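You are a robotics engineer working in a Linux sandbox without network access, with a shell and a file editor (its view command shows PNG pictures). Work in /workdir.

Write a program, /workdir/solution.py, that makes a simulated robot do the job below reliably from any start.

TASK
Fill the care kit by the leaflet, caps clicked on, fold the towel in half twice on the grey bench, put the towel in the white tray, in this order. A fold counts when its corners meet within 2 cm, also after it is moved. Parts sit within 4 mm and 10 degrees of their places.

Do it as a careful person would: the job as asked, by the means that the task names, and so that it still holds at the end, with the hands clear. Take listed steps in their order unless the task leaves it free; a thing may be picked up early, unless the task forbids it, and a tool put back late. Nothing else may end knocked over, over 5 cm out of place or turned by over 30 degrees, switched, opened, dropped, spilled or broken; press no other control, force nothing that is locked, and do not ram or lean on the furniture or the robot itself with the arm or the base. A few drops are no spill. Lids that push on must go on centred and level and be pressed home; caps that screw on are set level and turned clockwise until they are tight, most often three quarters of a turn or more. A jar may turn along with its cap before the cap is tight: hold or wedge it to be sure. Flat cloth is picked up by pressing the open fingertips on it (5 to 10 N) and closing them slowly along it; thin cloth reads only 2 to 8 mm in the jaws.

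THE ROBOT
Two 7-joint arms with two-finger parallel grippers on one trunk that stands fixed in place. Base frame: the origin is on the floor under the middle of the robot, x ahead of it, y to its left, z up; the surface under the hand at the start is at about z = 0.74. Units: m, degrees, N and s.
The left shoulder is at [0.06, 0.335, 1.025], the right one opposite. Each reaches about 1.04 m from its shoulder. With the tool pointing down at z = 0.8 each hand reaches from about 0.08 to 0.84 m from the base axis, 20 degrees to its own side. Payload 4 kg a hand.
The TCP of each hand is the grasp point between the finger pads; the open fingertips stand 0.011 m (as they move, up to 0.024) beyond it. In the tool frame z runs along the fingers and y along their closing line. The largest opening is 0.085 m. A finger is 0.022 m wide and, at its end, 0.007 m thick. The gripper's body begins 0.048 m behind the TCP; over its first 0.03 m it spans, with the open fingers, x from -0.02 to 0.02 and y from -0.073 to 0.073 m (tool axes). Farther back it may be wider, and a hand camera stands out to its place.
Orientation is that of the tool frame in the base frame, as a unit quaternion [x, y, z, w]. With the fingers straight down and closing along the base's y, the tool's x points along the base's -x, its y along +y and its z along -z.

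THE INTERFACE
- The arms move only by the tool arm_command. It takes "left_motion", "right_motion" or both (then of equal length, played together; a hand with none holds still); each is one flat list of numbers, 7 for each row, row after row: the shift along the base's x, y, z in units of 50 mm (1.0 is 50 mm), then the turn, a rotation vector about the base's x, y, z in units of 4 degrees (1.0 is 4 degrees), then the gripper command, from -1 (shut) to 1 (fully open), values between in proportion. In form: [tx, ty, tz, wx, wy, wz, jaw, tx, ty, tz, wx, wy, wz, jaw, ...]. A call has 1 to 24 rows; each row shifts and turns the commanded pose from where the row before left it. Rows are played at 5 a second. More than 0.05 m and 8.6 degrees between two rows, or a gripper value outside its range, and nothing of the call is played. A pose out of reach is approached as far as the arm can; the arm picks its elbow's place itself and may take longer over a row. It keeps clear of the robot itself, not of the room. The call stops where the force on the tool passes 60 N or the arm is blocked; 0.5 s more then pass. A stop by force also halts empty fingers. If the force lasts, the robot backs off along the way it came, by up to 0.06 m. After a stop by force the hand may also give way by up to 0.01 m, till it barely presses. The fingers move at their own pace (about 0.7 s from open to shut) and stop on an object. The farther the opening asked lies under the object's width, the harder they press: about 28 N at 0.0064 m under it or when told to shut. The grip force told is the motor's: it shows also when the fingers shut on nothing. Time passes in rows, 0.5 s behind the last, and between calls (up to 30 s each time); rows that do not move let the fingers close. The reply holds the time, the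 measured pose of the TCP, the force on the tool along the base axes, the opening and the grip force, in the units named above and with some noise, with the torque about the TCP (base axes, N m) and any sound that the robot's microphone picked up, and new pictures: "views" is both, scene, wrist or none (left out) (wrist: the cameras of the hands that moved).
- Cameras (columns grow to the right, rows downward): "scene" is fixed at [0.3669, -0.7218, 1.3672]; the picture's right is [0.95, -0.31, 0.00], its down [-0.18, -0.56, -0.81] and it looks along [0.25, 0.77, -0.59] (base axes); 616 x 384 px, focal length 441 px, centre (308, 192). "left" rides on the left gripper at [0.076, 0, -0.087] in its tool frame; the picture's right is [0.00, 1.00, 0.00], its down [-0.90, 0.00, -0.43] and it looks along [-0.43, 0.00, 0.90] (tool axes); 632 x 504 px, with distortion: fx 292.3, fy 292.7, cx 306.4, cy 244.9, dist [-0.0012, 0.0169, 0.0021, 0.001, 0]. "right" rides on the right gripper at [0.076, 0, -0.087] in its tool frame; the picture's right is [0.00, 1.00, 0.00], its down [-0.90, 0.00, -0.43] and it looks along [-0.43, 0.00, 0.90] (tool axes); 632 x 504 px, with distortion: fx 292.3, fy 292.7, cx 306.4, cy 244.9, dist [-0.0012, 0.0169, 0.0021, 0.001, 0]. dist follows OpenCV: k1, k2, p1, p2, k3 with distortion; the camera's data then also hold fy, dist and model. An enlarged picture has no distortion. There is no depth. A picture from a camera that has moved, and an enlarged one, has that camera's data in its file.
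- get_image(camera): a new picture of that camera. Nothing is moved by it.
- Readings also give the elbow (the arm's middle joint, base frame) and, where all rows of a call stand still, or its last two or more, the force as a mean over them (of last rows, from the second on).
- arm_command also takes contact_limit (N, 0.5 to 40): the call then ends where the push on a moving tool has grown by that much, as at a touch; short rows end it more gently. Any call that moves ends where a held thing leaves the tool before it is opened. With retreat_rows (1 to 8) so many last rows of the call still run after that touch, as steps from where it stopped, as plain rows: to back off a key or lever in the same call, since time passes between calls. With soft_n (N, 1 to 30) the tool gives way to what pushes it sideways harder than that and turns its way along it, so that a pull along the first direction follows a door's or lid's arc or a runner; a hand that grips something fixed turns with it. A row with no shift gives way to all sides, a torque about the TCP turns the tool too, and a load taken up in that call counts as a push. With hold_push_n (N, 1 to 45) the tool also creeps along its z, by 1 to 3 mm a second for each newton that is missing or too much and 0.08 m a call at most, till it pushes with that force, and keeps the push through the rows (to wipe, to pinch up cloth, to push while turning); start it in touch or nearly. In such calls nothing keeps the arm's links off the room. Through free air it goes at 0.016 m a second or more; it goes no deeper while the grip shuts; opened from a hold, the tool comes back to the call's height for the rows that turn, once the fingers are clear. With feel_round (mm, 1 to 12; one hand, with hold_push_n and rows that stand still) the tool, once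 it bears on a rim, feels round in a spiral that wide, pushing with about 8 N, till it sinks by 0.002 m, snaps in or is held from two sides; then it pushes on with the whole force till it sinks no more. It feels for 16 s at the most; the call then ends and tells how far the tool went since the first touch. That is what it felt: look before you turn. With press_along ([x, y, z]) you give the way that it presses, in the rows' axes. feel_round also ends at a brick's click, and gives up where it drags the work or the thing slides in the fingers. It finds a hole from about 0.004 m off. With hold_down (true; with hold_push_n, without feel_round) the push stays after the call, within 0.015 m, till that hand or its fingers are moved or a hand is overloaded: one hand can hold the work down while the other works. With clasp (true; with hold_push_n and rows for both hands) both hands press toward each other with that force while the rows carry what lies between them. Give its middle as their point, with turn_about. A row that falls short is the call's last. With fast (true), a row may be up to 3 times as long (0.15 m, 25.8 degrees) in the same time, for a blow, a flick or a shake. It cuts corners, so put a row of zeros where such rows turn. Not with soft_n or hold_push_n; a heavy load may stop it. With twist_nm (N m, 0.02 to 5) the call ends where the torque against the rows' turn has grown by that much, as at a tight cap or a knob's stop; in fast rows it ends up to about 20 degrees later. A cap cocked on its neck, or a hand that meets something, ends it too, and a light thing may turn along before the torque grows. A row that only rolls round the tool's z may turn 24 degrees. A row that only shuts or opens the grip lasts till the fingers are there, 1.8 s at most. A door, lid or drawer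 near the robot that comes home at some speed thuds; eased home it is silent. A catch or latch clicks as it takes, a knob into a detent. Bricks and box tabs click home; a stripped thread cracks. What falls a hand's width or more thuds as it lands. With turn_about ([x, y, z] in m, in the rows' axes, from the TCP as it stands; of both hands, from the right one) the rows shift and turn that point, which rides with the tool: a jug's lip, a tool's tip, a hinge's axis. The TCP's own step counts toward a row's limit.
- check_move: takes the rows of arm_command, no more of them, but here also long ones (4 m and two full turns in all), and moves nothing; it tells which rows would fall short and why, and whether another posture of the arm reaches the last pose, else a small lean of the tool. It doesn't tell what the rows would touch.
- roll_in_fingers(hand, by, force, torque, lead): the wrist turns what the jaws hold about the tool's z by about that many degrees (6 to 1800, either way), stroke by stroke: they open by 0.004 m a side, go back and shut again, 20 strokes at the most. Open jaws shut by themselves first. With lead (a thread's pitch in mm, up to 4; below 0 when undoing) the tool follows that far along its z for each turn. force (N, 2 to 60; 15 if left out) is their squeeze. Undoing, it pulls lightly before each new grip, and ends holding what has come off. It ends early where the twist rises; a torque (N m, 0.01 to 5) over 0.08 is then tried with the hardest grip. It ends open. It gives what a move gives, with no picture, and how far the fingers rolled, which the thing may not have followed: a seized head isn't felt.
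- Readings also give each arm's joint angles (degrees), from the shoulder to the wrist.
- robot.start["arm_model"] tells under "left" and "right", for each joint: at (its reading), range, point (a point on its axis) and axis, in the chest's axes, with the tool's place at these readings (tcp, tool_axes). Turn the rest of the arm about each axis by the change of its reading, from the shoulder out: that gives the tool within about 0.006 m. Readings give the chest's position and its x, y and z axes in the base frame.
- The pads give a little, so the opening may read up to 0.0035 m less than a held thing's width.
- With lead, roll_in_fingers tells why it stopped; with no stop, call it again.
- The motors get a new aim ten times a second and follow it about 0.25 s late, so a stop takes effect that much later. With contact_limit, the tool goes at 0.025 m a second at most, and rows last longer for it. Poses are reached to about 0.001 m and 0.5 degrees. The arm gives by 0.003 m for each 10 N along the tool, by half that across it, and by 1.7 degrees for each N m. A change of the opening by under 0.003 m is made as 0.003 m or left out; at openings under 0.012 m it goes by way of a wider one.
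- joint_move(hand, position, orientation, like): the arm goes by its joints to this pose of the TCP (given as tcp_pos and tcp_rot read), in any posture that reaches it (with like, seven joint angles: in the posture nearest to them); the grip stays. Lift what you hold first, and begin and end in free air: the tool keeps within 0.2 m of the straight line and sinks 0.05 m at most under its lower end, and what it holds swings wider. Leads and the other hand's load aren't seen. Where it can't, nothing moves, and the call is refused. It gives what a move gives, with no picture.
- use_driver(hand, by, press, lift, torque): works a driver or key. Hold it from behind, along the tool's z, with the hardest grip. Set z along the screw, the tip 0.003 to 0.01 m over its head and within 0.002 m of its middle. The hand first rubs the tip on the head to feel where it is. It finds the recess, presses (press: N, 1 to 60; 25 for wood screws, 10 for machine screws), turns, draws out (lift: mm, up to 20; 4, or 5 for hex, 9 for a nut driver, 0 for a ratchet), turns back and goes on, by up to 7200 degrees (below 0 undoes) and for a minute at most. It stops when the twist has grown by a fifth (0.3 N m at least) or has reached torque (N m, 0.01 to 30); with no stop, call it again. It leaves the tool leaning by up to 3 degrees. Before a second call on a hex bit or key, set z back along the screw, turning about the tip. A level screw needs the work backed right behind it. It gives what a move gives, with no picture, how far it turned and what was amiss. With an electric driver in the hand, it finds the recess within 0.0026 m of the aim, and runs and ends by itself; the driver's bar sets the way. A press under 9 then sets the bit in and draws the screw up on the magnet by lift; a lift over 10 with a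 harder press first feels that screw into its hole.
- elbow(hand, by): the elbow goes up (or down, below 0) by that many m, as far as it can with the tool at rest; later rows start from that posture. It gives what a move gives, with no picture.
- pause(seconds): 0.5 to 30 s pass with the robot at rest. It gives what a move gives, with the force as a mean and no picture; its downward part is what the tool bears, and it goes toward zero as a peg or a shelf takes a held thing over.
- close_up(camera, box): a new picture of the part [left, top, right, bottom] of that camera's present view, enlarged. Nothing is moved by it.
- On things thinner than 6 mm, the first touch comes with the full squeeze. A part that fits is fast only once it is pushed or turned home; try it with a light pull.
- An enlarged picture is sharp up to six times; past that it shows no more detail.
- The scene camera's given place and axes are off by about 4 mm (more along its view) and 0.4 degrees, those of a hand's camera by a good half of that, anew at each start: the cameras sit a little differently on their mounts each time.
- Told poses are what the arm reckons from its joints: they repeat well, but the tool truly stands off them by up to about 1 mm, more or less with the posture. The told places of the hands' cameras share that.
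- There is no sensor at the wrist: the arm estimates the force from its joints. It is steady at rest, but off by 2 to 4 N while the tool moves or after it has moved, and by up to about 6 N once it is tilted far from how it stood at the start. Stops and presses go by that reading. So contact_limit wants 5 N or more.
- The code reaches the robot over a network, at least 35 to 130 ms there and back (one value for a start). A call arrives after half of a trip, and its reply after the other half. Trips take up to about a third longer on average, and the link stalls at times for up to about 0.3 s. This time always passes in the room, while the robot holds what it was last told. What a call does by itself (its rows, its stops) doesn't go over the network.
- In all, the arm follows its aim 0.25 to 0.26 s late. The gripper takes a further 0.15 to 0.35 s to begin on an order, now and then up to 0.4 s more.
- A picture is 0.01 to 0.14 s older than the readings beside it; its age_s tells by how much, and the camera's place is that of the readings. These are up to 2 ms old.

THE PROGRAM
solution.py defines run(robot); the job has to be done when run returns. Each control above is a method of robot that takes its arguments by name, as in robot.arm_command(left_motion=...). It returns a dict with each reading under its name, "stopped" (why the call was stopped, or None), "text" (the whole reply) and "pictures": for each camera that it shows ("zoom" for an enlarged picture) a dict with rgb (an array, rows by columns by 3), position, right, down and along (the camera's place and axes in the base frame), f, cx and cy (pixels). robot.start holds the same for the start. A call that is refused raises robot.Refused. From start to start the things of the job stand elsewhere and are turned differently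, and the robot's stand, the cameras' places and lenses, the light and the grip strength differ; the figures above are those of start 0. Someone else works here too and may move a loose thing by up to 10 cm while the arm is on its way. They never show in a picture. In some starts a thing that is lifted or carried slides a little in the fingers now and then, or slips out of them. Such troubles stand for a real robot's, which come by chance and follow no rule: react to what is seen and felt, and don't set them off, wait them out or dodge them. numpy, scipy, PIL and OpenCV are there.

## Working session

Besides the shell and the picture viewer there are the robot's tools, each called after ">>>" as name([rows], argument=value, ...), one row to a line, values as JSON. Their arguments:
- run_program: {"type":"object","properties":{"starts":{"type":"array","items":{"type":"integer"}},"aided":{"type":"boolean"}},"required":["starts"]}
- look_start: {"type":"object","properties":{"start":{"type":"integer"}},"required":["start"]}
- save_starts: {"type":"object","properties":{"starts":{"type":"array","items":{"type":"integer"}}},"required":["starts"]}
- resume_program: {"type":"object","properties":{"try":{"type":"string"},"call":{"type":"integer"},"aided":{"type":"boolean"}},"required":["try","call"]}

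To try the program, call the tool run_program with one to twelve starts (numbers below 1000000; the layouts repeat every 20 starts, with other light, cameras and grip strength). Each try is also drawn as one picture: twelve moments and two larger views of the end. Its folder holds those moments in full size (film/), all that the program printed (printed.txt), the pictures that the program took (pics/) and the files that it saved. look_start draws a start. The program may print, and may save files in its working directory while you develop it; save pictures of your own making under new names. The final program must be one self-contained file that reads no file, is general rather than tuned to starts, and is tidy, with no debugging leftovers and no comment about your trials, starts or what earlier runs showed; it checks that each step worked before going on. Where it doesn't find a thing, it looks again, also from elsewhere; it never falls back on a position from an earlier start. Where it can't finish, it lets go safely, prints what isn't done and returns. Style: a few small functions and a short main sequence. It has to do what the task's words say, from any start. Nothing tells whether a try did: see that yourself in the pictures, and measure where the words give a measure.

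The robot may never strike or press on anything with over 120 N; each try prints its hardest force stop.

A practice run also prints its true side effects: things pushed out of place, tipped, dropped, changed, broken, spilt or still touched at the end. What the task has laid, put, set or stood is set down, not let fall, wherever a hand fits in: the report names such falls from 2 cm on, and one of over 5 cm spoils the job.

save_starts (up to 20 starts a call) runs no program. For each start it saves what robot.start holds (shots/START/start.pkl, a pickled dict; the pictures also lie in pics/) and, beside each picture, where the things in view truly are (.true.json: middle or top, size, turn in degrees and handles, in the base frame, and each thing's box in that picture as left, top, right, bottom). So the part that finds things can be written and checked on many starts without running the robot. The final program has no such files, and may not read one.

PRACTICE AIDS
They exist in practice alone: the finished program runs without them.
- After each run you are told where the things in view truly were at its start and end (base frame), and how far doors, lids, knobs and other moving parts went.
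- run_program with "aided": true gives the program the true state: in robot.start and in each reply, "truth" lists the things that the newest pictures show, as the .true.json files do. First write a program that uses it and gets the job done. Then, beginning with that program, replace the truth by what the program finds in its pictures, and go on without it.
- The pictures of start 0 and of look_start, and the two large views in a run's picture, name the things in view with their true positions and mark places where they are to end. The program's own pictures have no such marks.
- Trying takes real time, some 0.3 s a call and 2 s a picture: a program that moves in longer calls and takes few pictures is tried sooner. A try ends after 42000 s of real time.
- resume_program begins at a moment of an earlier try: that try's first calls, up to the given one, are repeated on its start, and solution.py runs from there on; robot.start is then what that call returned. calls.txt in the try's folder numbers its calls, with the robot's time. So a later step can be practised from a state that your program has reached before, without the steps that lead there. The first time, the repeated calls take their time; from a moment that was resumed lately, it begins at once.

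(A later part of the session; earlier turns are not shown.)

```bash
cd /workdir && cat src/d_fold.py
```

```text
class Pinches:
    """Both hands upright on a line of the towel. The line's angle is the bearing from the right hand to the left."""
    length = TOWEL_SIDE - BITE

    def __init__(self, centre, angle, span, end_centre):
        self.span, self.turn, self.room = span, {}, 0.155
        for hand in HANDS:
            ends = [(a, easy_yaw(hand, self.point(hand, c, a))) for c, a in ((centre, angle), (end_centre, 90))]
            twist = {turn: max(abs(a + turn - easy) for a, easy in ends) for turn in range(-360, 541, 180)}
            outward = [turn for turn in twist if (turn % 360 == 180) == (hand == "left") and twist[turn] < 140]
            turn = min(outward or twist, key=twist.get)
            self.turn[hand] = min([turn + skew for skew in (0, 15, -15, 30, -30, 45, -45)], key=lambda t: max(
                18, np.linalg.norm(self.leant(hand, self.point(hand, centre, angle), 0.0, angle + t, np.zeros(2), BITE)[4:6])))
            self.room = self.room if outward else 0.22

    def point(self, hand, centre, angle):
        return centre + SIDE[hand] * self.span / 2 * heading(angle)

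    @staticmethod
    def leant(hand, xy, up, yaw, lean, opening):
        """The pose, leant further as the arm's reach needs; open fingertips stay level."""
        away = unit(xy - SHOULDER[hand][:2])
        p = within_reach(hand, touch_pose(xy, up, yaw, lean, opening), heading(yaw) * np.sign(heading(yaw) @ away) if opening else away)
        return touch_pose(xy, up, yaw, p[4:6], opening)

    def poses(self, centre, angle, up, opening=0.0, tilt=(0.0, 0.0)):
        """The hands lean apart as they need room."""
        apart = np.clip((self.room - self.span) * 160, 0, 18)
        return {h: self.leant(h, self.point(h, centre, angle), up, angle + turn,
                              tilt - SIDE[h] * apart * heading(angle + turn) * np.sign(heading(turn)[0]), opening)
                for h, turn in self.turn.items()}

    def hanging(self, x, y, up):
        return self.poses(np.array([x, y - 0.4 * max(0.26 - self.span, 0.0)]), 90, up, tilt=X * np.clip((x - 0.26) * 200, -20, 0))


def reachable_face_pose(hand, xy, up, angle, tilt, roll, back=0.0):
    """A shut hand's face pose, leant backward or forward as far as the arm needs."""
    options = [face_pose(hand, xy, up, angle, 0.0, tilt, roll, back + more) for more in sorted(range(-20, 40), key=abs)]
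    return next((p for p in options if ARM_FOLDED + 0.01 < stretch(hand, p) < ARM_REACH), options[0])


class Faces:
    """Both hands on the corners of an edge, which they hold from the sides by its faces.
    For each hand, off tells how much farther ahead and inward than usual it has got hold."""
    length = TOWEL_SIDE - AHEAD
    span = TOWEL_SIDE - 2 * DEPTH - 0.012

    def __init__(self, off):
        self.off = off

    def poses(self, centre, angle, up, turned):
        """The hands roll, so that the towel leaves them ahead (turned 0) or downward (turned 1)."""
        poses = {}
        for hand in HANDS:
            xy = centre + SIDE[hand] * (self.span / 2 - self.off[hand][1]) * heading(angle)
            p = reachable_face_pose(hand, xy, up, angle - 90, TILT + 10 * turned, 80 * turned, 8 * turned)
            poses[hand] = changed(p, rotation(p).apply([self.off[hand][0], 0.0, 0.0]))
        return poses

    def hanging(self, x, y, up):
        return self.poses(np.array([x, y]), 90, up, 1.0)


def laying_way(centre, angle):
    """Poses of the right hand, which holds the folded towel by its corners, from over a place till it lies there."""
    diagonal = heading(angle + 45)
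    end = Corner("right", centre - 0.107 * diagonal, angle).point(DEPTH, DEPTH)
    way = [reachable_face_pose("right", end + 0.18 * along * diagonal, 0.017 + 0.168 * rise, angle + 45 * turned, 38 + 7 * turned, 90 * turned)
           for along, rise, turned in ((1.0, 1.65, 1.0), (1.0, 1.0, 1.0), (0.7, 0.8, 0.85), (0.4, 0.58, 0.55), (0.15, 0.3, 0.2), (0.0, 0.0, 0.0))]
    return [{"right": p} for p in way]


class Towel:
    def __init__(self, arms):
        self.arms = arms
        self.front = self.left = self.spot = None

    def note(self, tag):
        pass

    def cheat(self, what, value):
        return value

    # ------------------------------------------------------------ looking

    def view(self, target, distance, yaw, lean=9.0, off_axis=16.5, outward=None, **others):
        """The left hand's picture of a place on the bench."""
        p = within_reach("left", view_pose("left", at_height(target, BENCH_Z), distance, yaw, lean, off_axis), outward)
        self.arms.move({"left": p, **others}, step=0.05, rest=1, views="wrist")
        return self.arms.seen("left")

    def survey_bench(self):
        """Measure the bench's front and left edges, and the left camera's mounting."""
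        for target, yaw in (((0.42, 0.28), 270), ((0.35, 0.25), 180), ((0.45, 0.5), 270), ((0.45, 0.1), 270)):
            pictures = [self.view(target, 0.52, yaw)]
            guess = find_bench(pictures[0])
            if guess is None:
                continue
            pictures += [self.view(guess[:2] + place, 0.26, yaw, 0, 20, X)
                         for place, yaw in (((0.14, -0.05), 270), ((0.07, -0.1), 180), ((0.14, -0.06), 90))]
            corner, mount, share = fit_edges(bench_edges, [dict(p, rgb=p["rgb"][..., 2:].repeat(3, axis=2)) for p in pictures],
                                             guess, np.zeros(6), 0.012)
            print("bench", corner.round(4).tolist(), (mount * 1000).round(1), round(share, 2))
            if share > 0.6:
                self.arms.mount["left"] = mount
                self.front, self.left = from_frame(corner, [0.0, -0.15])[0], from_frame(corner, [0.12, 0.0])[1]
                self.spot = np.array([np.clip(0.36, self.front + 0.035, self.front + 0.085) + TOWEL_SIDE / 2, self.left - 0.17])
                return
        raise Failed("the bench's edges were not found")

    def look(self, centre, room=0.0):
        """Outline and area of the towel, seen from above."""
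        yaw = min((180, 270), key=lambda y: abs(y - self.arms.pose["left"][3]))
        picture = self.view(centre, 0.45, yaw, right=pose([0.48, min(centre[1] - 0.38, -0.25) - room, BENCH_Z + 0.28], 205))
        self.arms.untwist("right")
        plan = Plan(centre, 0.35, 0.001, BENCH_Z + 0.004)
        return outline(plan, plan.draw(picture, towel_mask(picture)))

    def tip_near(self, picture, place, inward, reach):
        """The outermost tip near a place, or None."""
        plan = Plan(place, 0.16, 0.001, BENCH_Z + 0.003)
        points = outline(plan, plan.draw(picture, towel_mask(picture)))[0]
        found = [t for t in tips(points) if t.inward @ inward > 0.7 and np.linalg.norm(t.place - place) < reach]
        print("   corner", [((t.place * 1000).round().tolist(), round(t.angle), round(float(t.quality), 2)) for t in found])
        return min(found, key=lambda t: t.place @ inward, default=None)

    def find(self, corner, reach):
        """The corner as it is seen from straight above."""
        picture = self.view(corner.point(0.02, 0.02), 0.24, 270, 0, 20, X)
        tip = self.tip_near(picture, corner.place, heading(corner.angle - SIDE[corner.hand] * 45), reach)
        self.note("find")
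        if tip is None:
            raise Spoilt("a corner is not where it should be")
        return Corner(corner.hand, tip.place, wrap(bearing(tip.inward) + SIDE[corner.hand] * 45))

    # ------------------------------------------------------------ handling cloth

    def sweep(self, poses, opening, sides):
        """Work the fingers slowly to an opening while one fingertip of each hand keeps its place."""
        paths = {}
        for h, p in poses.items():
            steps = int(abs(opening - p[6]) / 0.007) + 1
            gaps = p[6] + np.clip(np.arange(-1, steps + 2) / steps, 0, 1) * (opening - p[6])
            sway = 0.0006 * rotation(p).apply([1.0, 0.0, 0.0])
            paths[h] = [changed(opened(p, gaps[k], sides[h]), sway * (k % 2), opening=gaps[k + 1]) for k in range(steps + 2)]
        if self.arms.play(paths):
            self.arms.move({h: path[-1] for h, path in paths.items()}, rest=2)

    def press(self, poses, force):
        """Set the fingertips down. Returns the poses in which they press with that force."""
        arms = self.arms
        arms.move({h: changed(p, 0.025 * UP) for h, p in poses.items()}, step=0.025, rest=2)
        free = {h: arms.force(h)[2] for h in poses}
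        poses = {h: changed(p, -(0.001 + 0.0003 * force) * UP) for h, p in poses.items()}
        arms.move({h: changed(p, 0.012 * UP) for h, p in poses.items()}, poses, step=0.02, rest=2)
        return {h: changed(p, np.clip((arms.force(h)[2] - free[h] - force) * 0.0003, -0.003, 0.006) * UP) for h, p in poses.items()}

    def glide(self, *goals, speed=0.02, rest=0, **options):
        """Move through the goals with a gentle start and stop, so that the towel does not swing."""
        hands = list(goals[0])
        nodes = np.array([[self.arms.pose[h] for h in hands]] + [[goal[h] for h in hands] for goal in goals])
        spans = np.abs(np.diff(nodes, axis=0))
        cost = np.maximum(np.linalg.norm(spans[..., :3], axis=-1) / speed,
                          (spans[..., 3] + np.linalg.norm(spans[..., 4:6], axis=-1)) / 8).max(axis=1)
        run = np.r_[0, np.cumsum(cost + 1e-6)]
        pace = np.r_[np.convolve(np.ones(int(np.ceil(run[-1]))), np.ones(4) / 4), np.zeros(rest)]
        reached = np.cumsum(pace) / pace.sum() * run[-1]
        return self.arms.play({h: [np.array([np.interp(r, run, column) for column in nodes[:, k].T]) for r in reached]
                               for k, h in enumerate(hands)}, **options)

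    def gripping(self, hand):
        return self.arms.pose[hand][6] == 0.0 and self.arms.width(hand) > 0.0005

    def carry(self, *goals, **options):
        """Glide with the towel in every hand that moves."""
        why = self.glide(*goals, **options)
        if why or not all(map(self.gripping, goals[0])):
            raise Spoilt(why or "the towel is not in the fingers")

    def let_go(self, hands, opening):
        """Open the fingers, draw them back and go up."""
        arms = self.arms
        arms.move({h: changed(arms.pose[h], opening=opening) for h in hands}, rest=1)
        back = {h: changed(arms.pose[h], -0.04 * rotation(arms.pose[h]).apply(UP)) for h in hands}
        arms.move(back, {h: within_reach(h, changed(p, 0.05 * UP)) for h, p in back.items()}, step=0.025)

    def withdraw(self, uppers, rise=0.003):
        """Lift the upper fingers, which are on these sides, and draw the lower ones out from under the towel."""
        arms = self.arms
        self.sweep({h: arms.pose[h] for h in uppers}, 0.018, {h: -side for h, side in uppers.items()})
        back = {h: changed(arms.pose[h], at_height(-0.035 * unit(arms.pose[h][4:6]), rise)) for h in uppers}
        arms.move(back, step=0.012)
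        arms.move({h: changed(p, 0.08 * UP) for h, p in back.items()}, rest=1, views="wrist")
        self.note("off")

    def put_down(self):
        """Lay whatever the hands still hold down in the middle of the free part of the bench, and go up."""
        arms = self.arms
        shut = [h for h in HANDS if arms.pose[h][6] == 0.0]
        held = [h for h in shut if self.gripping(h)]
        if held:
            ends = np.mean([fingertip(arms.pose[h]) for h in held], axis=0)
            shift = at_height(self.spot - ends[:2], 0.0)
            self.glide(*[{h: within_reach(h, changed(arms.pose[h], step)) for h in shut} for step in (
                0.04 * UP, shift - 0.06 * np.r_[X, 0.0] + 0.04 * UP, shift + np.r_[0.06 * X, BENCH_Z + 0.05 - ends[2]])], speed=0.03)
        if shut:
            self.let_go(shut, 0.05)

    def slide(self, corner, x, layers, **followers):
        """Push the towel along with the left hand's open fingertips, till the corner sticks out over the left edge."""
        arms = self.arms
        goal, yaw = Corner("left", np.array([x, self.left + OVERHANG]), 0.0), 270 if corner.angle < 45 else 90
        start, end = [within_reach("left", touch_pose(c.point(0.06, 0.048), layers * PLY, yaw + c.angle, (0.0, 0.0), OPEN), heading(c.angle))
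                      for c in (corner, goal)]
        arms.go("left", changed(start, 0.1 * UP), step=0.05)
        arms.untwist("left")
        pressed = self.press({"left": start}, 6.0)["left"]
        self.glide({"left": pressed, **{h: arms.pose[h] for h in followers}},
                   {"left": changed(end, pressed[:3] - start[:3]), **followers}, speed=0.015)
        arms.go("left", changed(end, 0.02 * UP), changed(end, 0.08 * UP), step=0.03)
        self.note("slid")
        return goal

    def take_left(self, x):
        """The left hand, held nearly flat, gets a finger under what sticks out over the left edge, and shuts on it."""
        arms = self.arms

        def under(out, up, tilt=FLAT):
            return face_pose("left", np.array([x, self.left + out]), up, 0.0, 0.055, tilt)

        arms.go("left", under(0.05, 0.09, 40), under(0.06, 0.03), under(0.045, -0.022), step=0.04)
        arms.go("left", under(0.005, -0.022), under(0.005, 0.009), under(OVERHANG - DEPTH - 0.002, 0.01), step=0.012, rest=1, views="wrist")
        self.note("under")
        self.sweep({"left": arms.pose["left"]}, 0.0, {"left": -1.0})
        arms.go("left", changed(arms.pose["left"], 0.006 * UP), rest=1, views="wrist")
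        self.note("gripped")
        if not self.gripping("left"):
            raise Spoilt("the left hand missed the towel")

    def take_right(self, corner, flap=0.07, lean=35.0, droop=65.0, up=0.075):
        """The left hand pinches the right side edge up, and the right hand shuts on the corner that then hangs free."""
        arms = self.arms
        yaw, inset = 270 + corner.angle, 0.028
        pinch = touch_pose(corner.point(flap + BITE / 2, inset), PLY, yaw, (0.0, 0.0), BITE)
        lifted = touch_pose(corner.point(flap - 0.005, inset), up, yaw, -lean * heading(corner.angle + 90), 0.0)
        grip = face_pose("right", corner.place, 0.0, corner.angle, 0.0, 55, -droop)
        grip = changed(grip, fingertip(lifted) + rotation(grip).apply([AHEAD - flap, 0.0, DEPTH - inset]) - fingertip(grip))
        arms.move({"left": changed(pinch, 0.08 * UP), "right": changed(grip, rotation(grip).apply(-0.11 * UP) + 0.04 * UP, opening=0.055)}, step=0.05)
        arms.untwist("right")
        self.sweep(self.press({"left": pinch}, PRESS), 0.0, {"left": -1.0})
        self.carry({"left": lifted})
        arms.move({"left": lifted, "right": changed(grip, rotation(grip).apply(-0.05 * UP), opening=0.055)}, step=0.025, rest=1, views="wrist")
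        self.note("flank")
        grip = self.cheat("flank", grip)
        arms.go("right", changed(grip, opening=0.055), step=0.015, rest=1, views="wrist")
        self.note("round")
        arms.go("right", grip, rest=1)
        self.note("rightgrip")
        self.let_go(["left"], 0.04)
        self.carry({"right": face_pose("right", corner.point(AHEAD - 0.01, DEPTH + 0.01), 0.022, corner.angle)})

    # ------------------------------------------------------------ spreading

    def raised(self, hold, centre, angle):
        """The way up from two pinches to where the towel hangs free."""
        top = np.array([self.front + 0.08, self.spot[1]])
        return [hold.poses(centre + share * (top - centre), angle + share * (90 - angle), up)
                for share, up in ((0.3, 0.16), (0.65, 0.26))] + [hold.hanging(*top, hold.length + 0.047)]

    def approach(self, hold, centre, angle):
        """The way to just above two pinches."""
        poses = hold.poses(centre, angle, 0.1, BITE)
        return {h: within_reach(h, changed(p, at_height(0.03 * SIDE[h] * heading(angle), 0.08))) for h, p in poses.items()}, poses

    def choose_grip(self, options, skip):
        """The best pair of tips that the hands can take and lay out, after skipping so many."""
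        usable = []
        for worth, grip in options[:12]:
            centre, angle, span, _ = grip.line()
            hold = Pinches(centre, angle, span, self.spot)
            ok = self.arms.reaches(*self.approach(hold, centre, angle), hold.poses(centre, angle, 0.0, BITE), *self.raised(hold, centre, angle))
            print("option", round(worth, 2), (centre * 1000).round().tolist(), round(angle), round(span, 3), hold.turn, ok)
            usable += [(grip, hold)] * ok
            if len(usable) > skip:
                break
        if not usable:
            raise Failed("the towel shows no edge that the hands can take")
        return usable[-1]

    def comb(self, hold):
        """Pull the hanging towel taut between the hands, and draw it onto the bench over the front edge."""
        arms, y, top = self.arms, self.spot[1], hold.length + 0.047
        self.note("lifted")
        before = hold.span - np.linalg.norm(fingertip(arms.pose["left"]) - fingertip(arms.pose["right"]))
        hold.span += 0.12
        arms.move(hold.hanging(self.front + 0.08, y, top), step=0.005, contact_limit=5)
        hold.span = before + np.linalg.norm(fingertip(arms.pose["left"]) - fingertip(arms.pose["right"])) - 0.005
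        print("span", round(hold.span, 3))
        self.carry(hold.hanging(self.front + 0.06, y, top))
        self.carry(*[hold.hanging(self.front + x, y, up) for x, up in ((-0.035, top - 0.02), (-0.035, top - 0.11), (0.12, 0.09))],
                   hold.hanging(self.spot[0] - TOWEL_SIDE / 2 + hold.length - 0.015, y, 0.055), rest=1)
        self.note("drawn")

    def lay_out(self, grip, hold):
        """Pinch the towel up by two tips, comb it and let go. The inner fingers keep their place as they shut."""
        arms = self.arms
        above, near = self.approach(hold, *grip.line()[:2])
        arms.move(above, step=0.05)
        for hand in HANDS:
            arms.untwist(hand)
        arms.move(near, step=0.05, rest=2, views="wrist")
        grip.ends = {h: t.quality > 0.1 and self.tip_near(arms.seen(h), t.place, t.inward, 0.015) or t for h, t in grip.ends.items()}
        centre, angle, hold.span, inward = grip.line()
        poses = self.press(hold.poses(centre, angle, PLY / 2, BITE, inward * np.degrees(PLY / BITE)), PRESS)
        self.sweep(poses, 0.0, {h: np.sign(rotation(p).apply([0.0, 1.0, 0.0])[:2] @ inward) for h, p in poses.items()})
        self.note("shut")
        hold.span -= 0.008
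        self.carry(hold.poses(centre + inward * BITE / 2, angle, 0.04), speed=0.02)
        self.carry(*self.raised(hold, centre, angle), speed=0.04)
        self.comb(hold)
        self.glide(hold.hanging(arms.pose["left"][0] + 0.02, self.spot[1], 0.005), rest=1)
        self.let_go(HANDS, 0.06)

    def spread(self, centre):
        """Lay the towel out till its near edge is clean. Returns that edge's corners."""
        best, stalled, combed = 0.0, 0, False
        for _ in range(3):
            points, area = self.look(centre)
            self.note(f"look area {area:.4f}")
            centre, best, stalled = self.spot, max(best, area), 0 if area > best + 0.003 or area > 0.078 else stalled + 1
            found = [t for t in tips(points) if t.place[0] > self.front + 0.003 and t.place[1] < self.left - 0.003]
            print([((t.place * 1000).round().tolist(), round(t.angle), round(float(t.quality), 2)) for t in found if t.angle < 125])
            options = ranked(points, found, combed)
            for worth, grip in options:
                if worth > 3 and grip.way > 0 and abs(grip.line()[1] - 90) < 30:
                    return [Corner(h, t.place, bearing(t.inward) + SIDE[h] * 45) for h, t in grip.ends.items()]
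            try:
                self.lay_out(*self.choose_grip(options, stalled // 2 % 2))
                combed = True
            except Spoilt as trouble:
                print("SPOILT", trouble)
                self.put_down()
                combed = False
        raise Failed("the towel could not be spread out")

    # ------------------------------------------------------------ folding

    def take_edge(self, left, right, **variant):
        """Take the near corners by their faces, and lift the towel."""
        arms = self.arms
        x = max(left.place[0], 0.31, self.front + 0.05)
        goal = self.slide(left, x, 1)
        self.take_right(self.find(Corner("right", goal.place + right.place - left.place, right.angle), 0.09), **variant)
        left = self.find(goal, 0.07)
        off = self.cheat("right off", np.zeros(2))
        x = max(left.place[0], 0.31, self.front + 0.04)
        self.slide(left, x, 1, right=face_pose("right", np.array([x + AHEAD, self.left + OVERHANG - TOWEL_SIDE + 0.045]), 0.022, 0.0))
        self.take_left(x + AHEAD)
        hold = Faces({"left": self.cheat("left off", np.zeros(2)), "right": off})
        ends = [fingertip(arms.pose[h])[:2] for h in HANDS]
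        centre, angle, top = np.mean(ends, axis=0), bearing(ends[0] - ends[1]), np.array([self.front + 0.08, self.spot[1]])
        self.carry(hold.poses(centre, angle, 0.04, 0.0), rest=1, views="wrist")
        self.note("held")
        self.carry(*[hold.poses(centre + share * (top - centre), angle + share * (90 - angle), up, turned)
                     for share, up, turned in ((0.3, 0.16, 0.8), (1.0, hold.length + 0.047, 1.0))], speed=0.04)
        return hold

    def first_fold(self, hold, height=0.85):
        """Lay the far edge, which the hands hold, onto the near one."""
        arms = self.arms
        near = {h: fingertip(arms.pose[h])[:2] + (0.035 - hold.length) * X + SIDE[h] * 0.01 * Y for h in HANDS}
        radius, hold.span = TOWEL_SIDE / 2 - AHEAD, TOWEL_SIDE - 2 * DEPTH - 0.005

        def arc(turn):
            line = near["left"] - near["right"]
            ahead = AHEAD + radius * (1 + heading(turn)[0])
            return hold.poses((near["left"] + near["right"]) / 2 - ahead * across(unit(line)), bearing(line),
                              0.011 + height * radius * heading(turn)[1], np.interp(turn, [75, 170], [1.0, 0.0]))

        for turns, reach in (((45, 60, 75, 90), 0.05), ((105, 120, 135), 0.03), ((150, 165), 0.02)):
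            self.carry(*map(arc, turns), rest=1, views="wrist")
            self.note("arc")
            seen = {h: self.tip_near(arms.seen(h), near[h], unit(X - SIDE[h] * Y), reach) for h in HANDS}
            near = self.cheat("near", {h: seen[h].place if seen[h] else near[h] for h in HANDS})
        self.carry(arc(180), speed=0.01, rest=1, views="wrist")
        self.note("landed")
        self.withdraw(SIDE)

    def second_fold(self, ahead=0.04):
        """Push the left end over the bench's edge, grip it there and lay it onto the right end. Returns the corners' place."""
        arms = self.arms
        corners = quad(self.look(self.spot - 0.075 * X, 0.3)[0])
        self.note("FOLD1")
        print("quad", (corners * 1000).round().tolist())
        angle = bearing(corners[0] - corners[1]) - 90
        left = self.find(Corner("left", corners[0], angle), 0.03)
        left = self.slide(Corner("left", left.place, angle), left.place[0], 2)
        self.take_left(left.place[0] + ahead)
        start, near = fingertip(arms.pose["left"])[:2], left.place - (TOWEL_SIDE - 0.008) * Y

        def arc(turn):
            angle = bearing(left.place - near) - 90
            goal = Corner("right", near, angle).point(ahead, DEPTH + 0.002)
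            return {"left": face_pose("left", start + (goal - start) * (1 - heading(turn)[0]) / 2, 0.014 + 0.105 * heading(turn)[1],
                                      angle * turn / 180, 0.0, np.clip(90 - turn, -40, FLAT))}

        for turns, reach in ((range(15, 106, 15), 0.06), ((120, 135, 150), 0.03)):
            self.carry(*map(arc, turns), rest=1, views="wrist")
            self.note("arc2")
            seen = self.tip_near(arms.seen("left"), near, unit(X + Y), reach)
            near = self.cheat("stack", seen.place if seen else near)
        self.carry(arc(165), arc(180), speed=0.012, rest=1, views="wrist")
        self.note("over")
        self.withdraw({"left": -1.0})
        return near

    def pick_folded(self, near):
        """Turn the folded towel's corners out over the left edge, lift it by them and pass it to the right hand."""
        arms, ahead = self.arms, 0.046
        corners = self.find(Corner("right", near, 0.0), 0.03)
        self.note("FOLD2")
        self.take_left(self.slide(Corner("left", corners.place, corners.angle + 90), max(corners.place[0], self.front + 0.05), 4).place[0] + ahead)
        start, top = fingertip(arms.pose["left"])[:2], np.array([max(0.4, self.front + 0.12), self.left - 0.22])
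        self.carry(*[{"left": face_pose("left", start + share * (top - start), up, 0.0, 0.0, tilt, roll)}
                     for share, up, tilt, roll in ((0.1, 0.08, 55, 20), (0.35, 0.19, 45, 70), (1.0, 0.29, 45, 90))], speed=0.03)
        grip = face_pose("right", top, 0.29, 0.0, 0.0, 45, 90)
        grip = changed(grip, rotation(grip).apply([0.002, 0.0, DEPTH + 0.002 - ahead]))
        arms.go("right", changed(grip, rotation(grip).apply(-0.07 * UP), opening=0.06), step=0.05, rest=1, views="wrist")
        self.note("offered")
        arms.untwist("right")
        arms.go("right", changed(grip, opening=0.06), step=0.02, rest=1)
        arms.go("right", grip, rest=1, views="wrist")
        self.note("both")
        if not self.gripping("right"):
            raise Spoilt("the right hand missed the towel")
        self.let_go(["left"], 0.03)
        arms.go("left", changed(arms.pose["left"], 0.08 * np.r_[Y, 0.0]))
        self.note("passed")

    def lay_in(self, tray):
        """Lay the towel that hangs in the right hand into the tray's empty part, the hand clear of the foam's side."""
        arms, centre = self.arms, from_frame(tray, POCKET)
        easy = easy_yaw("right", centre)
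        ways = [laying_way(centre, easy - 157 + wrap(tray[2] + side - easy + 157)) for side in (0, 90, -90)]

        def strain(way):
            poses = [goal["right"] for goal in way]
            return max(abs(stretch("right", p) - 0.48) for p in poses) + max(abs(p[3] - easy) for p in poses) / 1500

        print("ways", [round(strain(way), 2) for way in ways])
        way = next((way for way in sorted(ways, key=strain) if arms.reaches(*way)), None)
        if way is None:
            raise Spoilt("the tray is out of reach")
        self.carry(way[0], speed=0.03, rest=2)
        self.note("overtray")
        self.carry(*way[1:], speed=0.018, rest=1)
        self.note("laid")
        self.withdraw({"right": -1.0}, 0.016)
```

```bash
cd /workdir && cat src/b_kit.py
```

```text
# ---------------------------------------------------------------- the kit

FLOOR_Z = BENCH_Z + 0.004
RIM_Z = BENCH_Z + 0.022
TRAY_HALF = np.array([0.100, 0.155])
FOAM_EDGE = 0.0422
INSIDE = TRAY_HALF - 0.0025
HOLE_Z = FLOOR_Z + 0.002
POCKET = np.array([0.0, (FOAM_EDGE - INSIDE[1]) / 2])
CLEAR_Z = FLOOR_Z + 0.108
HOVER_Z = CLEAR_Z + 0.025
JAW_PLAY = 0.014
HUES = {"red": 2, "orange": 28, "yellow": 50, "green": 124, "blue": -141, "purple": -87}


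class Part:
    """A round part. Its shape is a list of rings (height, radius, colour up to the next ring), in mm.
    It goes into the foam hole at hole, in the tray's frame, or onto the part named by onto."""

    def __init__(self, name, shape, grip, hole=None, onto=None, seat=0.0):
        self.name, self.onto = name, onto
        self.rings = np.array([ring[:2] for ring in shape]) / 1000
        self.colours = [ring[2] for ring in shape]
        self.mark = next(colour for colour in self.colours if colour in HUES)
        self.height = self.rings[-1, 0]
        self.grip, self.seat = grip / 1000, seat / 1000
        self.width = 2 * self.radius(self.grip)
        self.hole = None if hole is None else np.array(hole) / 1000

    def radius(self, above):
        """The largest radius from a height upward."""
        z, r = self.rings.T
        return max(np.interp(above, z, r), r[z >= above].max(initial=0.0)) if above < self.height else 0.0


def cap_shape(radius, height, colour):
    return [(0, radius, colour), (height - 1.3, radius, colour), (height, radius - 1.3, colour)]


PARTS = [
    Part("mist bottle", [(0, 15, "white"), (20, 15, "blue"), (46, 15, "white"), (50, 15, "white"), (55, 9.3, "white"),
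                         (63, 9, "white"), (64, 6, "white"), (74, 5.6, "white")], 27, hole=(-64, 124.2)),
    Part("blower", [(0, 17.5, "black"), (20, 17.5, "black"), (30, 20.7, "black"), (40, 21, "black"), (50, 18.5, "black"),
                    (58, 12.5, "black"), (63, 6, "red"), (92, 2, "red")], 30, hole=(0, 123.7)),
    Part("dropper", [(0, 11.5, "white"), (20, 11.5, "green"), (38, 11.5, "white"), (40, 11.5, "white"), (44, 6.5, "white"),
                     (50, 6.3, "white"), (53, 3.2, "white"), (60, 1.7, "white")], 22, hole=(64, 123.8)),
    Part("swab tube", [(0, 13, "yellow"), (24, 13, "yellow"), (52, 13, "white"), (62, 13, "white")], 32, hole=(64, 70.3)),
    Part("brush", [(0, 10, "purple"), (34, 10, "purple"), (36, 7.7, "white"), (42.5, 7.5, "white"), (43, 5.7, "black"),
                   (51, 6.4, "black"), (58, 4.2, "black")], 21, hole=(0, 68.3)),
    Part("grease pot", [(0, 16, "white"), (16, 16, "orange"), (25, 16, "white"), (27, 16, "white"), (28, 13.5, "white"),
                        (34, 13.3, "white")], 19, hole=(-64, 70.4)),
    Part("purple cap", cap_shape(10, 26, "purple"), 8, onto="brush", seat=36),
    Part("orange lid", cap_shape(16.5, 11, "orange"), 2.5, onto="grease pot", seat=28),
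    Part("green cap", cap_shape(9, 20, "green"), 5, onto="dropper", seat=44),
    Part("blue cap", cap_shape(12, 24, "blue"), 7, onto="mist bottle", seat=54),
]
PART = {part.name: part for part in PARTS}


def foam_template(yaw, cell):
    """The foam with its holes and a margin round it, as a plan."""
    middle = (FOAM_EDGE + INSIDE[1]) / 2
    xy = to_frame(np.array([0.0, 0.0, yaw]), Plan((0, 0), 0.13, cell, 0.0).points)
    beyond = (np.abs(xy) - [INSIDE[0], INSIDE[1] - middle]).max(axis=-1)
    image = np.where(beyond < 0, 1.0, -1.0) * (beyond < 0.018)
    for part in PARTS:
        if part.hole is not None:
            image[np.linalg.norm(xy - part.hole + [0.0, middle], axis=-1) < part.rings[0, 1]] = 0.0
    return image.astype(np.float32), middle


def tray_edges(tray, camera):
    """The steps from dark to light at the rim and the foam."""
    xs, ys = np.linspace(-0.085, 0.085, 30), np.linspace(-0.14, 0.14, 50)
    foam_z = FLOOR_Z if to_frame(tray, camera)[1] < FOAM_EDGE else RIM_Z
    return ([(side * INSIDE[0], y, RIM_Z, side, 0) for side in (-1, 1) for y in ys]
            + [(x, side * INSIDE[1], RIM_Z, 0, side) for side in (-1, 1) for x in xs]
            + [(x, FOAM_EDGE, foam_z, 0, -1) for x in xs])


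def find_tray(picture):
    """The tray's (x, y, yaw) from its foam and rim, or None."""
    plan = Plan((0.55, -0.2), 0.7, 0.004, RIM_Z)
    rgb = balanced(picture, blur=1.5)
    foam = (np.abs(np.log(rgb[..., 2] / rgb[..., 0]) - 0.17) < 0.13) & (np.abs(rgb[..., 1] - 0.48) < 0.27)
    foam = plan.draw(picture, foam.astype(np.float32) - 0.4) * in_view(picture, project(picture, plan.points))
    guesses = []
    for yaw in range(0, 180, 4):
        template, middle = foam_template(yaw, plan.cell)
        fit = cv2.matchTemplate(foam, template / np.abs(template).sum(), cv2.TM_CCORR)
        index = np.array(np.unravel_index(fit.argmax(), fit.shape)) + len(template) // 2
        guesses += [(fit.max(), (*plan.place(index) - middle * heading(y + 90), y)) for y in (yaw, yaw + 180)]
    fits = [fit_edges(tray_edges, [picture], np.array(tray), np.zeros(6), 0.012) for _, tray in sorted(guesses)[-4:]]
    tray, _, share = max(fits, key=lambda fit: fit[2])
    return tray if share > 0.6 else None


def colour_maps(picture):
    """For each colour's name, how much each pixel looks like it, from 0 to 1."""
    rgb = np.log(balanced(picture, blur=0.6))
    warm, lime = rgb[..., 0] - rgb[..., 1:].mean(axis=-1), 0.866 * (rgb[..., 1] - rgb[..., 2])
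    hue = np.degrees(np.arctan2(lime, warm))
    vivid = np.clip((np.hypot(warm, lime) - 0.15) / 0.1, 0, 1)
    dark = np.clip((-0.75 - rgb.max(axis=-1)) / 0.3, 0, 1)
    maps = {name: vivid * np.exp(-(wrap(hue - own) / 18) ** 4) for name, own in HUES.items()}
    return dict(maps, black=dark, white=(1 - vivid) * (1 - dark))


def likeness(part, picture, feet):
    """For each foot place, how well the part's colours fit there (up to 1), and whether it is in view."""
    if "maps" not in picture:
        picture["maps"] = colour_maps(picture)
    maps = picture["maps"]
    sight = picture["position"] - feet - part.height / 2 * UP
    sight /= np.linalg.norm(sight, axis=1, keepdims=True)
    facing = np.arctan2(sight[:, 1], sight[:, 0])[:, None]

    def seen(colour, z, r, angles):
        turn = facing + np.radians(angles)
        points = feet[:, None] + np.stack([r * np.cos(turn), r * np.sin(turn), np.full(turn.shape, z)], axis=-1)
        return sample(maps[colour], project(picture, points)).mean(axis=1)

    sums = {colour: np.zeros((2, len(feet))) for colour in part.colours}
    rings = np.vstack([part.rings, [part.height, 0.0]])
    for colour, low, high in zip(part.colours, rings, rings[1:]):
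        area = np.maximum((high - low)[0] * np.linalg.norm(sight[:, :2], axis=1) - (high - low)[1] * sight[:, 2], 0.0)
        for share in (0.25, 0.75):
            sums[colour] += [area * seen(colour, *(low + share * (high - low)), [-50, -20, 20, 50]), area]
    score = np.prod([(0.1 + 0.9 * total / (area + 1e-5)) ** (0.5 if colour == "white" else 1)
                     for colour, (total, area) in sums.items()], axis=0)
    z = part.rings[part.colours.index(part.mark), 0]
    around = seen(part.mark, z, part.radius(z) + 0.005, [-90, -45, 0, 45, 90]) * 0.7
    around += seen(part.mark, part.height, part.radius(z) + 0.005, [-135, 135, 180]) * 0.3
    return score * (1 - around), in_view(picture, project(picture, feet + part.height / 2 * UP))


def edge_field(image, soft):
    """Edges as vectors of doubled direction, so that their polarity does not count."""
    image = cv2.GaussianBlur(image.astype(np.float32), (0, 0), 1.5)
    gy, gx = np.gradient(image, axis=(0, 1))
    field = np.stack([(gx * gx - gy * gy).sum(axis=-1), (2 * gx * gy).sum(axis=-1)], axis=-1)
    size = np.sqrt(np.linalg.norm(field, axis=-1, keepdims=True))
    return field / (size * (size + soft) + 1e-9)


def fit_part(part, picture, foot, axes=((1, 0, 0), (0, 1, 0)), reach=0.006):
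    """The foot's place, shifted along two axes till the part's outline lies on the picture's edges,
    and how strong those edges are (up to 1)."""
    turn = np.radians(np.arange(0, 360, 7.5))
    hidden = RIM_Z - HOLE_Z if foot[2] == HOLE_Z else 0.0
    rings = np.array([at_height(r * np.stack([np.cos(turn), np.sin(turn)], axis=1), max(z, hidden)) for z, r in part.rings])
    middle = part.height * 0.6 * UP
    pixel = np.linalg.norm(foot + middle - picture["position"]) / picture["f"] / 3
    for margin in (int(reach / pixel), 5):
        circles = project(picture, foot + rings)
        corner = np.floor(circles.min(axis=(0, 1))) - 4
        size = np.minimum(3 * (np.ceil(circles.max(axis=(0, 1))) + 4 - corner), 900).astype(int)
        drawing = np.zeros((size[1], size[0], 8), np.float32)
        for k, colour in enumerate(part.colours):
            hull = cv2.convexHull(np.round(((circles[k:k + 2].reshape(-1, 2) - corner) * 3 - 0.5) * 16).astype(np.int32))
            drawing[cv2.fillConvexPoly(np.zeros(size[::-1], np.uint8), hull, 1, shift=4) > 0] = np.eye(8)[part.colours.index(colour)]
        template = edge_field(drawing, 1.0)
        grid = (np.moveaxis(np.indices(size + 2 * margin), 0, -1).transpose(1, 0, 2) - margin + 0.5) / 3 + corner
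        fit = cv2.matchTemplate(edge_field(sample(np.sqrt(picture["rgb"].astype(np.float32)), grid), 0.25), template, cv2.TM_CCORR)
        peak = np.array(np.unravel_index(fit.argmax(), fit.shape))
        near = np.linalg.norm(np.moveaxis(np.indices(fit.shape), 0, -1) - peak, axis=-1) < 4
        shift = (np.array(ndimage.center_of_mass(near * np.maximum(fit - 0.85 * fit.max(), 1e-9)))[::-1] - margin) / 3
        slopes = (project(picture, foot + middle + 0.001 * np.array(axes)) - project(picture, foot + middle)) / 0.001
        foot = foot + np.linalg.solve(slopes.T, shift) @ np.array(axes)
    return foot, fit.max() / np.linalg.norm(template, axis=-1).sum()


def find_part(part, pictures, tray, others):
    """Where the part stands in or round the tray, clear of the other parts' feet, or None."""
    feet = Plan(tray[:2], 0.29, 0.003, BENCH_Z).points.reshape(-1, 3)
    within = to_frame(tray, feet)
    feet[:, 2] = np.select([(np.abs(within) > TRAY_HALF).any(axis=1), within[:, 1] < FOAM_EDGE], [BENCH_Z, FLOOR_Z], RIM_Z)
    if part.hole is not None:
        feet[np.linalg.norm(within - part.hole, axis=1) < 0.004, 2] = HOLE_Z
    for foot in others:
        feet = feet[np.linalg.norm(feet[:, :2] - foot[:2], axis=1) > part.width / 2 + 0.008]
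    scores, seen = np.transpose([np.hstack([likeness(part, picture, some) for some in np.array_split(feet, 3)])
                                 for picture in pictures], (1, 0, 2))
    score = (scores * seen).sum(axis=0) / np.maximum(seen.sum(axis=0), (len(pictures) + 1) / 2)
    found = []
    for _ in range(3):
        k = score.argmax()
        fits = [fit_part(part, picture, feet[k]) for picture, visible in zip(pictures, seen[:, k]) if visible]
        if fits:
            foot, edges = max(fits, key=lambda fit: fit[1])
            found.append((score[k] * edges ** 2, foot))
        score[np.linalg.norm(feet - feet[k], axis=1) < 0.015] = 0.0
    worth, foot = max(found, key=lambda f: f[0], default=(0.0, None))
    print("  found", part.name, [round(float(f[0]), 3) for f in found])
    return foot if worth > 0.03 else None


def see_part(part, picture, foot, **options):
    """The foot's exact place if the part stands about there, else None."""
    foot, edges = fit_part(part, picture, foot, **options)
    like, visible = likeness(part, picture, foot[None])
    print("  see", part.name, round(float(edges), 2), round(float(like[0]), 2))
    return foot if edges > 0.25 and like[0] > 0.15 else None


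def grip_pose(part, foot, yaw, tilt):
    """The pose that grips a standing part, with the hand tilted toward its camera by tilt degrees."""
    p = pose(foot, yaw, tilt * heading(yaw), part.width + JAW_PLAY)
    low_corner = 0.011 * abs(np.sin(np.radians(tilt)))
    return changed(p, (part.grip + low_corner) * UP - finger_length(part.width) * rotation(p).apply(UP))


def hand_gaps(xy, grip, opening, posts):
    """For each box of a hand turned as in grip: how far above the fingertips it begins, and its level
    distance to each post (x, y, top, radius) when the fingertips stand at xy."""
    half, axes = opening / 2, np.array([-heading(grip[3]), heading(grip[3] + 90)])
    slope = np.sin(np.radians(-grip[4:6] @ axes[0]))
    d = (posts[:, :2] - xy[..., None, :2]) @ axes.T
    for rise, out, *size in ((0.0, 0.0, 0.011, half + 0.008), (0.022, 0.0, 0.014, half + 0.018), (0.036, 0.0, 0.02, half + 0.031),
                             (0.06, 0.0, 0.02, 0.068), (0.078, 0.0, 0.05, 0.068), (0.078, 0.06, 0.05, 0.068)):
        beyond = np.abs(d - [out + (rise + 0.01) * slope, 0.0]) - size
        yield rise - out * slope - (size[0] - 0.011) * abs(slope), np.linalg.norm(np.maximum(beyond, 0.0), axis=-1) - posts[:, 3]


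def low_route(part, hand, grip, source, target, posts):
    """Places for a held part's foot that lead from over source, where the hand's pose is grip,
    to over target as low as the posts allow."""
    plan = Plan((source + target) / 2, np.linalg.norm(source - target) / 2 + 0.03, 0.005, source[2])
    reach = np.linalg.norm(plan.points[..., None, :2] - posts[:, :2], axis=-1) - posts[:, 3] - part.radius(0.0)
    needed = np.max([np.where(gap < 0.009, posts[:, 2] - rise - part.grip, RIM_Z).max(axis=-1, initial=RIM_Z)
                     for rise, gap in [(-part.grip, reach), *hand_gaps(plan.points, grip, part.width, posts)]], axis=0) + 0.006
    length = stretch(hand, grip, at_height(plan.points, needed) - source)
    awkward = (length < ARM_FOLDED) | (length > ARM_REACH)
    corners = plan.points[::2, ::2].reshape(-1, 3)[:, :2]
    heights, costs = [], 0.0
    for end in (source, target):
        cells = tuple(np.moveaxis(np.round(plan.index(np.linspace(end[:2], corners, 50))).astype(int), -1, 0))
        heights.append(needed[cells].max(axis=0))
        costs += (np.linalg.norm(corners - end[:2], axis=1) + 0.02) * (heights[-1] - FLOOR_Z) + awkward[cells].sum(axis=0)
    k = np.argmin(costs)
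    return [at_height(xy, z[k]) for xy, z in zip((source, corners[k], corners[k], target), np.repeat(heights, 2, axis=0))]


class Kit:
    """Fills the kit with the right hand."""

    def __init__(self, arms):
        self.arms, self.hand = arms, "right"
        self.tray = None
        self.loose = {}
        self.placed = {}
        self.grip, self.offset = None, np.zeros(3)

    def go(self, *poses, **options):
        return self.arms.go(self.hand, *[within_reach(self.hand, p) for p in poses], **options)

    def look(self, *poses, **options):
        """Move, and return the hand's picture from there."""
        self.go(*poses, rest=1, views="wrist", **options)
        return self.arms.seen(self.hand)

    def rise(self, z):
        here = self.arms.pose[self.hand]
        if here[2] < z - 0.01:
            self.go(changed(here, z=min(here[2] + 0.04, z)), changed(here, z=z), step=0.03)

    def views_round(self, tray, distance):
        """Pictures of a place from three sides, then of both ends of the tray from low down."""
        hand, opening = self.hand, self.arms.pose[self.hand][6]
        yaws = easy_yaw(hand, tray) + np.array([-95, 0, 95])
        if self.arms.pose[hand][3] > yaws[1]:
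            yaws = yaws[::-1]
        poses = [view_pose(hand, at_height(from_frame(tray, [0.0, y]), RIM_Z), distance, yaw, lean, 16, opening)
                 for yaw, y, lean in zip(yaws, (0.0, -0.04, 0.0), (-10, -4, -10))]
        poses += [pose(at_height(from_frame(tray, [0.0, y]), HOVER_Z + distance - 0.3), yaw, opening=opening)
                  for yaw, y in ((yaws[2], -0.1), (yaws[2], 0.1), (yaws[1], 0.1))]
        self.rise(CLEAR_Z + 0.1)
        for p in poses:
            self.look(p, step=0.05)
            yield self.arms.reply["pictures"][hand]

    def survey_tray(self):
        """Find the tray, and measure it and the camera's mounting in pictures from all round it."""
        pictures = list(self.arms.reply.get("pictures", {}).values())[::-1]
        searches = [np.array([x, y, 0.0]) for x, y in ((0.5, -0.3), (0.45, 0.0), (0.45, -0.55))]
        for _ in range(6):
            found = next((tray for tray in map(find_tray, pictures) if tray is not None), None)
            guess = self.tray if found is None else found
            if guess is None and not searches:
                break
            pictures = list(self.views_round(searches.pop(0), 0.42) if guess is None else self.views_round(guess, 0.32))
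            self.tray = None
            if guess is not None:
                tray, mount, share = fit_edges(tray_edges, pictures, guess, self.arms.mount[self.hand], 0.012)
                print("survey", tray.round(4).tolist(), (mount * 1000).round(1), round(share, 2))
                if share > 0.7:
                    self.tray, self.arms.mount[self.hand] = tray, mount
                    return [remounted(picture, mount) for picture in pictures[:3]]
        raise Failed("the tray was not found")

    def survey(self):
        """Find the tray and every part that is not yet in its place."""
        pictures = self.survey_tray()
        self.loose = {}
        for part in sorted(PARTS, key=lambda p: (p.name != "orange lid", p.onto is not None)):
            if part.name not in self.placed:
                foot = find_part(part, pictures, self.tray, self.feet().values())
                if foot is not None:
                    self.loose[part.name] = foot

    def feet(self):
        return dict(self.loose, **{name: at_height(from_frame(self.tray, p), p[2]) for name, p in self.placed.items()})

    def place_of(self, part):
        if part.onto:
            return self.feet()[part.onto] + part.seat * UP
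        return at_height(from_frame(self.tray, part.hole), HOLE_Z)

    def follow_tray(self, picture):
        """Measure the tray anew. False if it is no longer where it was."""
        tray, _, share = fit_edges(tray_edges, [picture], self.tray, np.zeros(6), 0.005)
        print("  tray", ((tray - self.tray) * [1000, 1000, 1]).round(1), round(share, 2))
        if share > 0.5:
            self.tray = tray
        return share > 0.5

    def posts(self, *without):
        """The parts as upright posts: x, y, top and radius."""
        return np.array([(*foot[:2], foot[2] + z, PART[name].radius(z - 0.005))
                         for name, foot in self.feet().items() if name not in without
                         for z in np.arange(PART[name].height, 0.0, -0.005)]).reshape(-1, 4)

    def choose_grip(self, part, source, target):
        """The yaw and tilt that reach both places and keep the hand clearest of the walls and the other parts."""
        wall = [(x, y) for x in np.linspace(-1, 1, 41) for y in (-1, 1, FOAM_EDGE / INSIDE[1])]
        wall += [(x, y) for x in (-1, 1) for y in np.linspace(-1, 1, 61)]
        posts = np.vstack([self.posts(part.name, part.onto), [(*xy, RIM_Z - 0.003, 0.0) for xy in from_frame(self.tray, wall * INSIDE)]])
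        way = np.linspace(0.0, target - source, 6)
        way = np.vstack([way, way + 0.08 * UP])
        choices = []
        for yaw in easy_yaw(self.hand, source) + np.arange(-120, 121, 4.0):
            for tilt in sorted(range(-21, 22, 3), key=abs):
                grip = grip_pose(part, source, yaw, tilt)
                length = stretch(self.hand, grip, way)
                strain = max(ARM_FOLDED + 0.006 - length.min(), length.max() + 0.004 - ARM_REACH, 0.0)
                if strain == 0.0:
                    break
            gap = min(gap[posts[:, 2] > foot[2] + part.grip + rise - 0.003].min(initial=0.012)
                      for foot in (source, target) for rise, gap in hand_gaps(foot, grip, grip[6], posts))
            choices.append((gap - 10 * strain - 3e-4 * abs(tilt) - 1e-5 * abs(yaw - self.arms.pose[self.hand][3]), yaw, tilt))
        print("  grip", np.round(max(choices), 4).tolist())
        return max(choices)[1:]

    def holds(self, part):
        return abs(self.arms.width(self.hand) - part.width) < 0.004

    def holding(self, foot):
        """The pose that has the held part's foot at a place."""
        return np.r_[foot - rotation(self.grip).apply(self.offset), self.grip[3:]]

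    def pick(self, part):
        """Look at the part from above and again between the fingers, then grip it. Returns its place."""
        foot = self.loose[part.name]
        turn = self.choose_grip(part, foot, self.place_of(part))
        self.rise(HOVER_Z)
        foot = see_part(part, self.look(changed(grip_pose(part, foot, *turn), z=HOVER_Z), step=0.05), foot)
        if foot is None:
            return None
        grip = grip_pose(part, foot, *turn)
        self.go(changed(grip, 0.05 * UP), step=0.03)
        picture = self.look(grip, step=0.01, contact_limit=10)
        foot = None if self.arms.reply["stopped"] else see_part(part, picture, foot, reach=0.004)
        if foot is None:
            return None
        self.grip = changed(grip, opening=part.width - 0.007)
        self.go(self.grip)
        self.offset = rotation(grip).inv().apply(foot - self.arms.position(self.hand)) * [1, 0, 1]
        return foot if self.holds(part) else None

    def carry(self, part, source, target):
        """Take the held part from over one place to over another. Returns the picture from there."""
        route = low_route(part, self.hand, self.holding(source), source, target, self.posts(part.name))
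        print("  route", [round(float(p[2] - FLOOR_Z), 3) for p in route[1:3]])
        return self.look(*map(self.holding, route), step=0.02)

    def aim(self, part, picture):
        """Where the held part's foot has to go, by the picture from just over its place; None if
        the part is askew in the fingers or the place is not there."""
        turn = rotation(self.arms.pose[self.hand])
        held = self.arms.position(self.hand) + turn.apply(self.offset)
        seen = see_part(part, picture, held, axes=(turn.apply([0, 1, 0]), UP), reach=0.01)
        if seen is None or not self.follow_tray(picture):
            return None
        target = self.place_of(part)
        if part.onto:
            base = see_part(PART[part.onto], picture, self.feet()[part.onto], reach=0.003)
            target = target if base is None else base + part.seat * UP
        print("  aim", (turn.inv().apply([seen - held, target - self.place_of(part)]) * 1000).round(1).tolist())
        self.note(part, target - seen)
        return target - (seen - held) * [1, 1, seen[2] < held[2] - 0.003]

    def note(self, part, shift):
        pass

    def lower(self, goal, force, step=0.004):
        """Go down to a touch. Returns how far above the goal that was."""
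        self.go(changed(goal, -0.006 * UP), step=step, contact_limit=force)
        return self.arms.position(self.hand)[2] - goal[2]

    def snapped(self):
        return "snap" in self.arms.reply["text"]

    def put(self, part, target):
        """Lower the held part into its hole or onto its neck. Returns whether it went home."""
        goal = self.holding(target)
        self.go(changed(goal, z=self.arms.pose[self.hand][2]))
        above = self.lower(goal, 7)
        print("  above", round(above, 4))
        if above > 0.006:
            self.go(self.arms.pose[self.hand], rest=2, hold_push_n=8, feel_round=4, press_along=[0.0, 0.0, -1.0])
            self.arms.sync(self.hand)
            print("  felt")
        if part.onto and not self.snapped():
            self.lower(changed(self.arms.pose[self.hand], z=goal[2] - 0.008), 15, 0.002)
        return self.snapped() or not part.onto

    def release(self, part):
        """Let go and go up. Returns the picture from there."""
        self.go(changed(self.arms.pose[self.hand], opening=part.width + JAW_PLAY))
        here = self.arms.pose[self.hand]
        return self.look(changed(here, 0.04 * UP), changed(here, z=HOVER_Z), step=0.03)

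    def press(self, part):
        """Press a cap home with the shut fingertips. Returns whether it clicked."""
        top = within_reach(self.hand, pose(self.place_of(part) + (part.height + finger_length(0.0)) * UP, self.grip[3], opening=0.0))
        top[:2] -= finger_length(0.0) * rotation(top).apply(UP)[:2]
        self.go(changed(top, z=HOVER_Z), rest=1)
        self.go(changed(top, 0.015 * UP), step=0.02)
        for force in (30, 40):
            self.lower(changed(top, -0.025 * UP), force, 0.003)
            if self.snapped():
                break
        clicked = self.snapped()
        self.rise(HOVER_Z)
        return clicked

    def fit(self, part):
        """One try at bringing a part to its place, checked by eye."""
        source = self.pick(part)
        if source is None:
            self.release(part)
            return False
        picture = self.carry(part, source, self.place_of(part))
        target = self.aim(part, picture) if self.holds(part) else None
        if target is None:
            if self.holds(part):
                self.carry(part, self.place_of(part), source)
                self.lower(self.holding(source), 7)
            self.release(part)
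            return False
        del self.loose[part.name]
        home = self.put(part, target)
        picture = self.release(part)
        self.follow_tray(picture)
        foot = see_part(part, picture, self.place_of(part))
        if foot is None or np.linalg.norm(foot - self.place_of(part)) > 0.004 or not (home or self.press(part)):
            return False
        self.placed[part.name] = np.r_[to_frame(self.tray, foot), foot[2]]
        return True

    def fill(self):
        self.survey()
        for part in PARTS:
            for _ in range(4):
                print(part.name)
                if part.name in self.loose and self.fit(part):
                    break
                self.survey()
            else:
                raise Failed(f"the {part.name} is not in its place")
```

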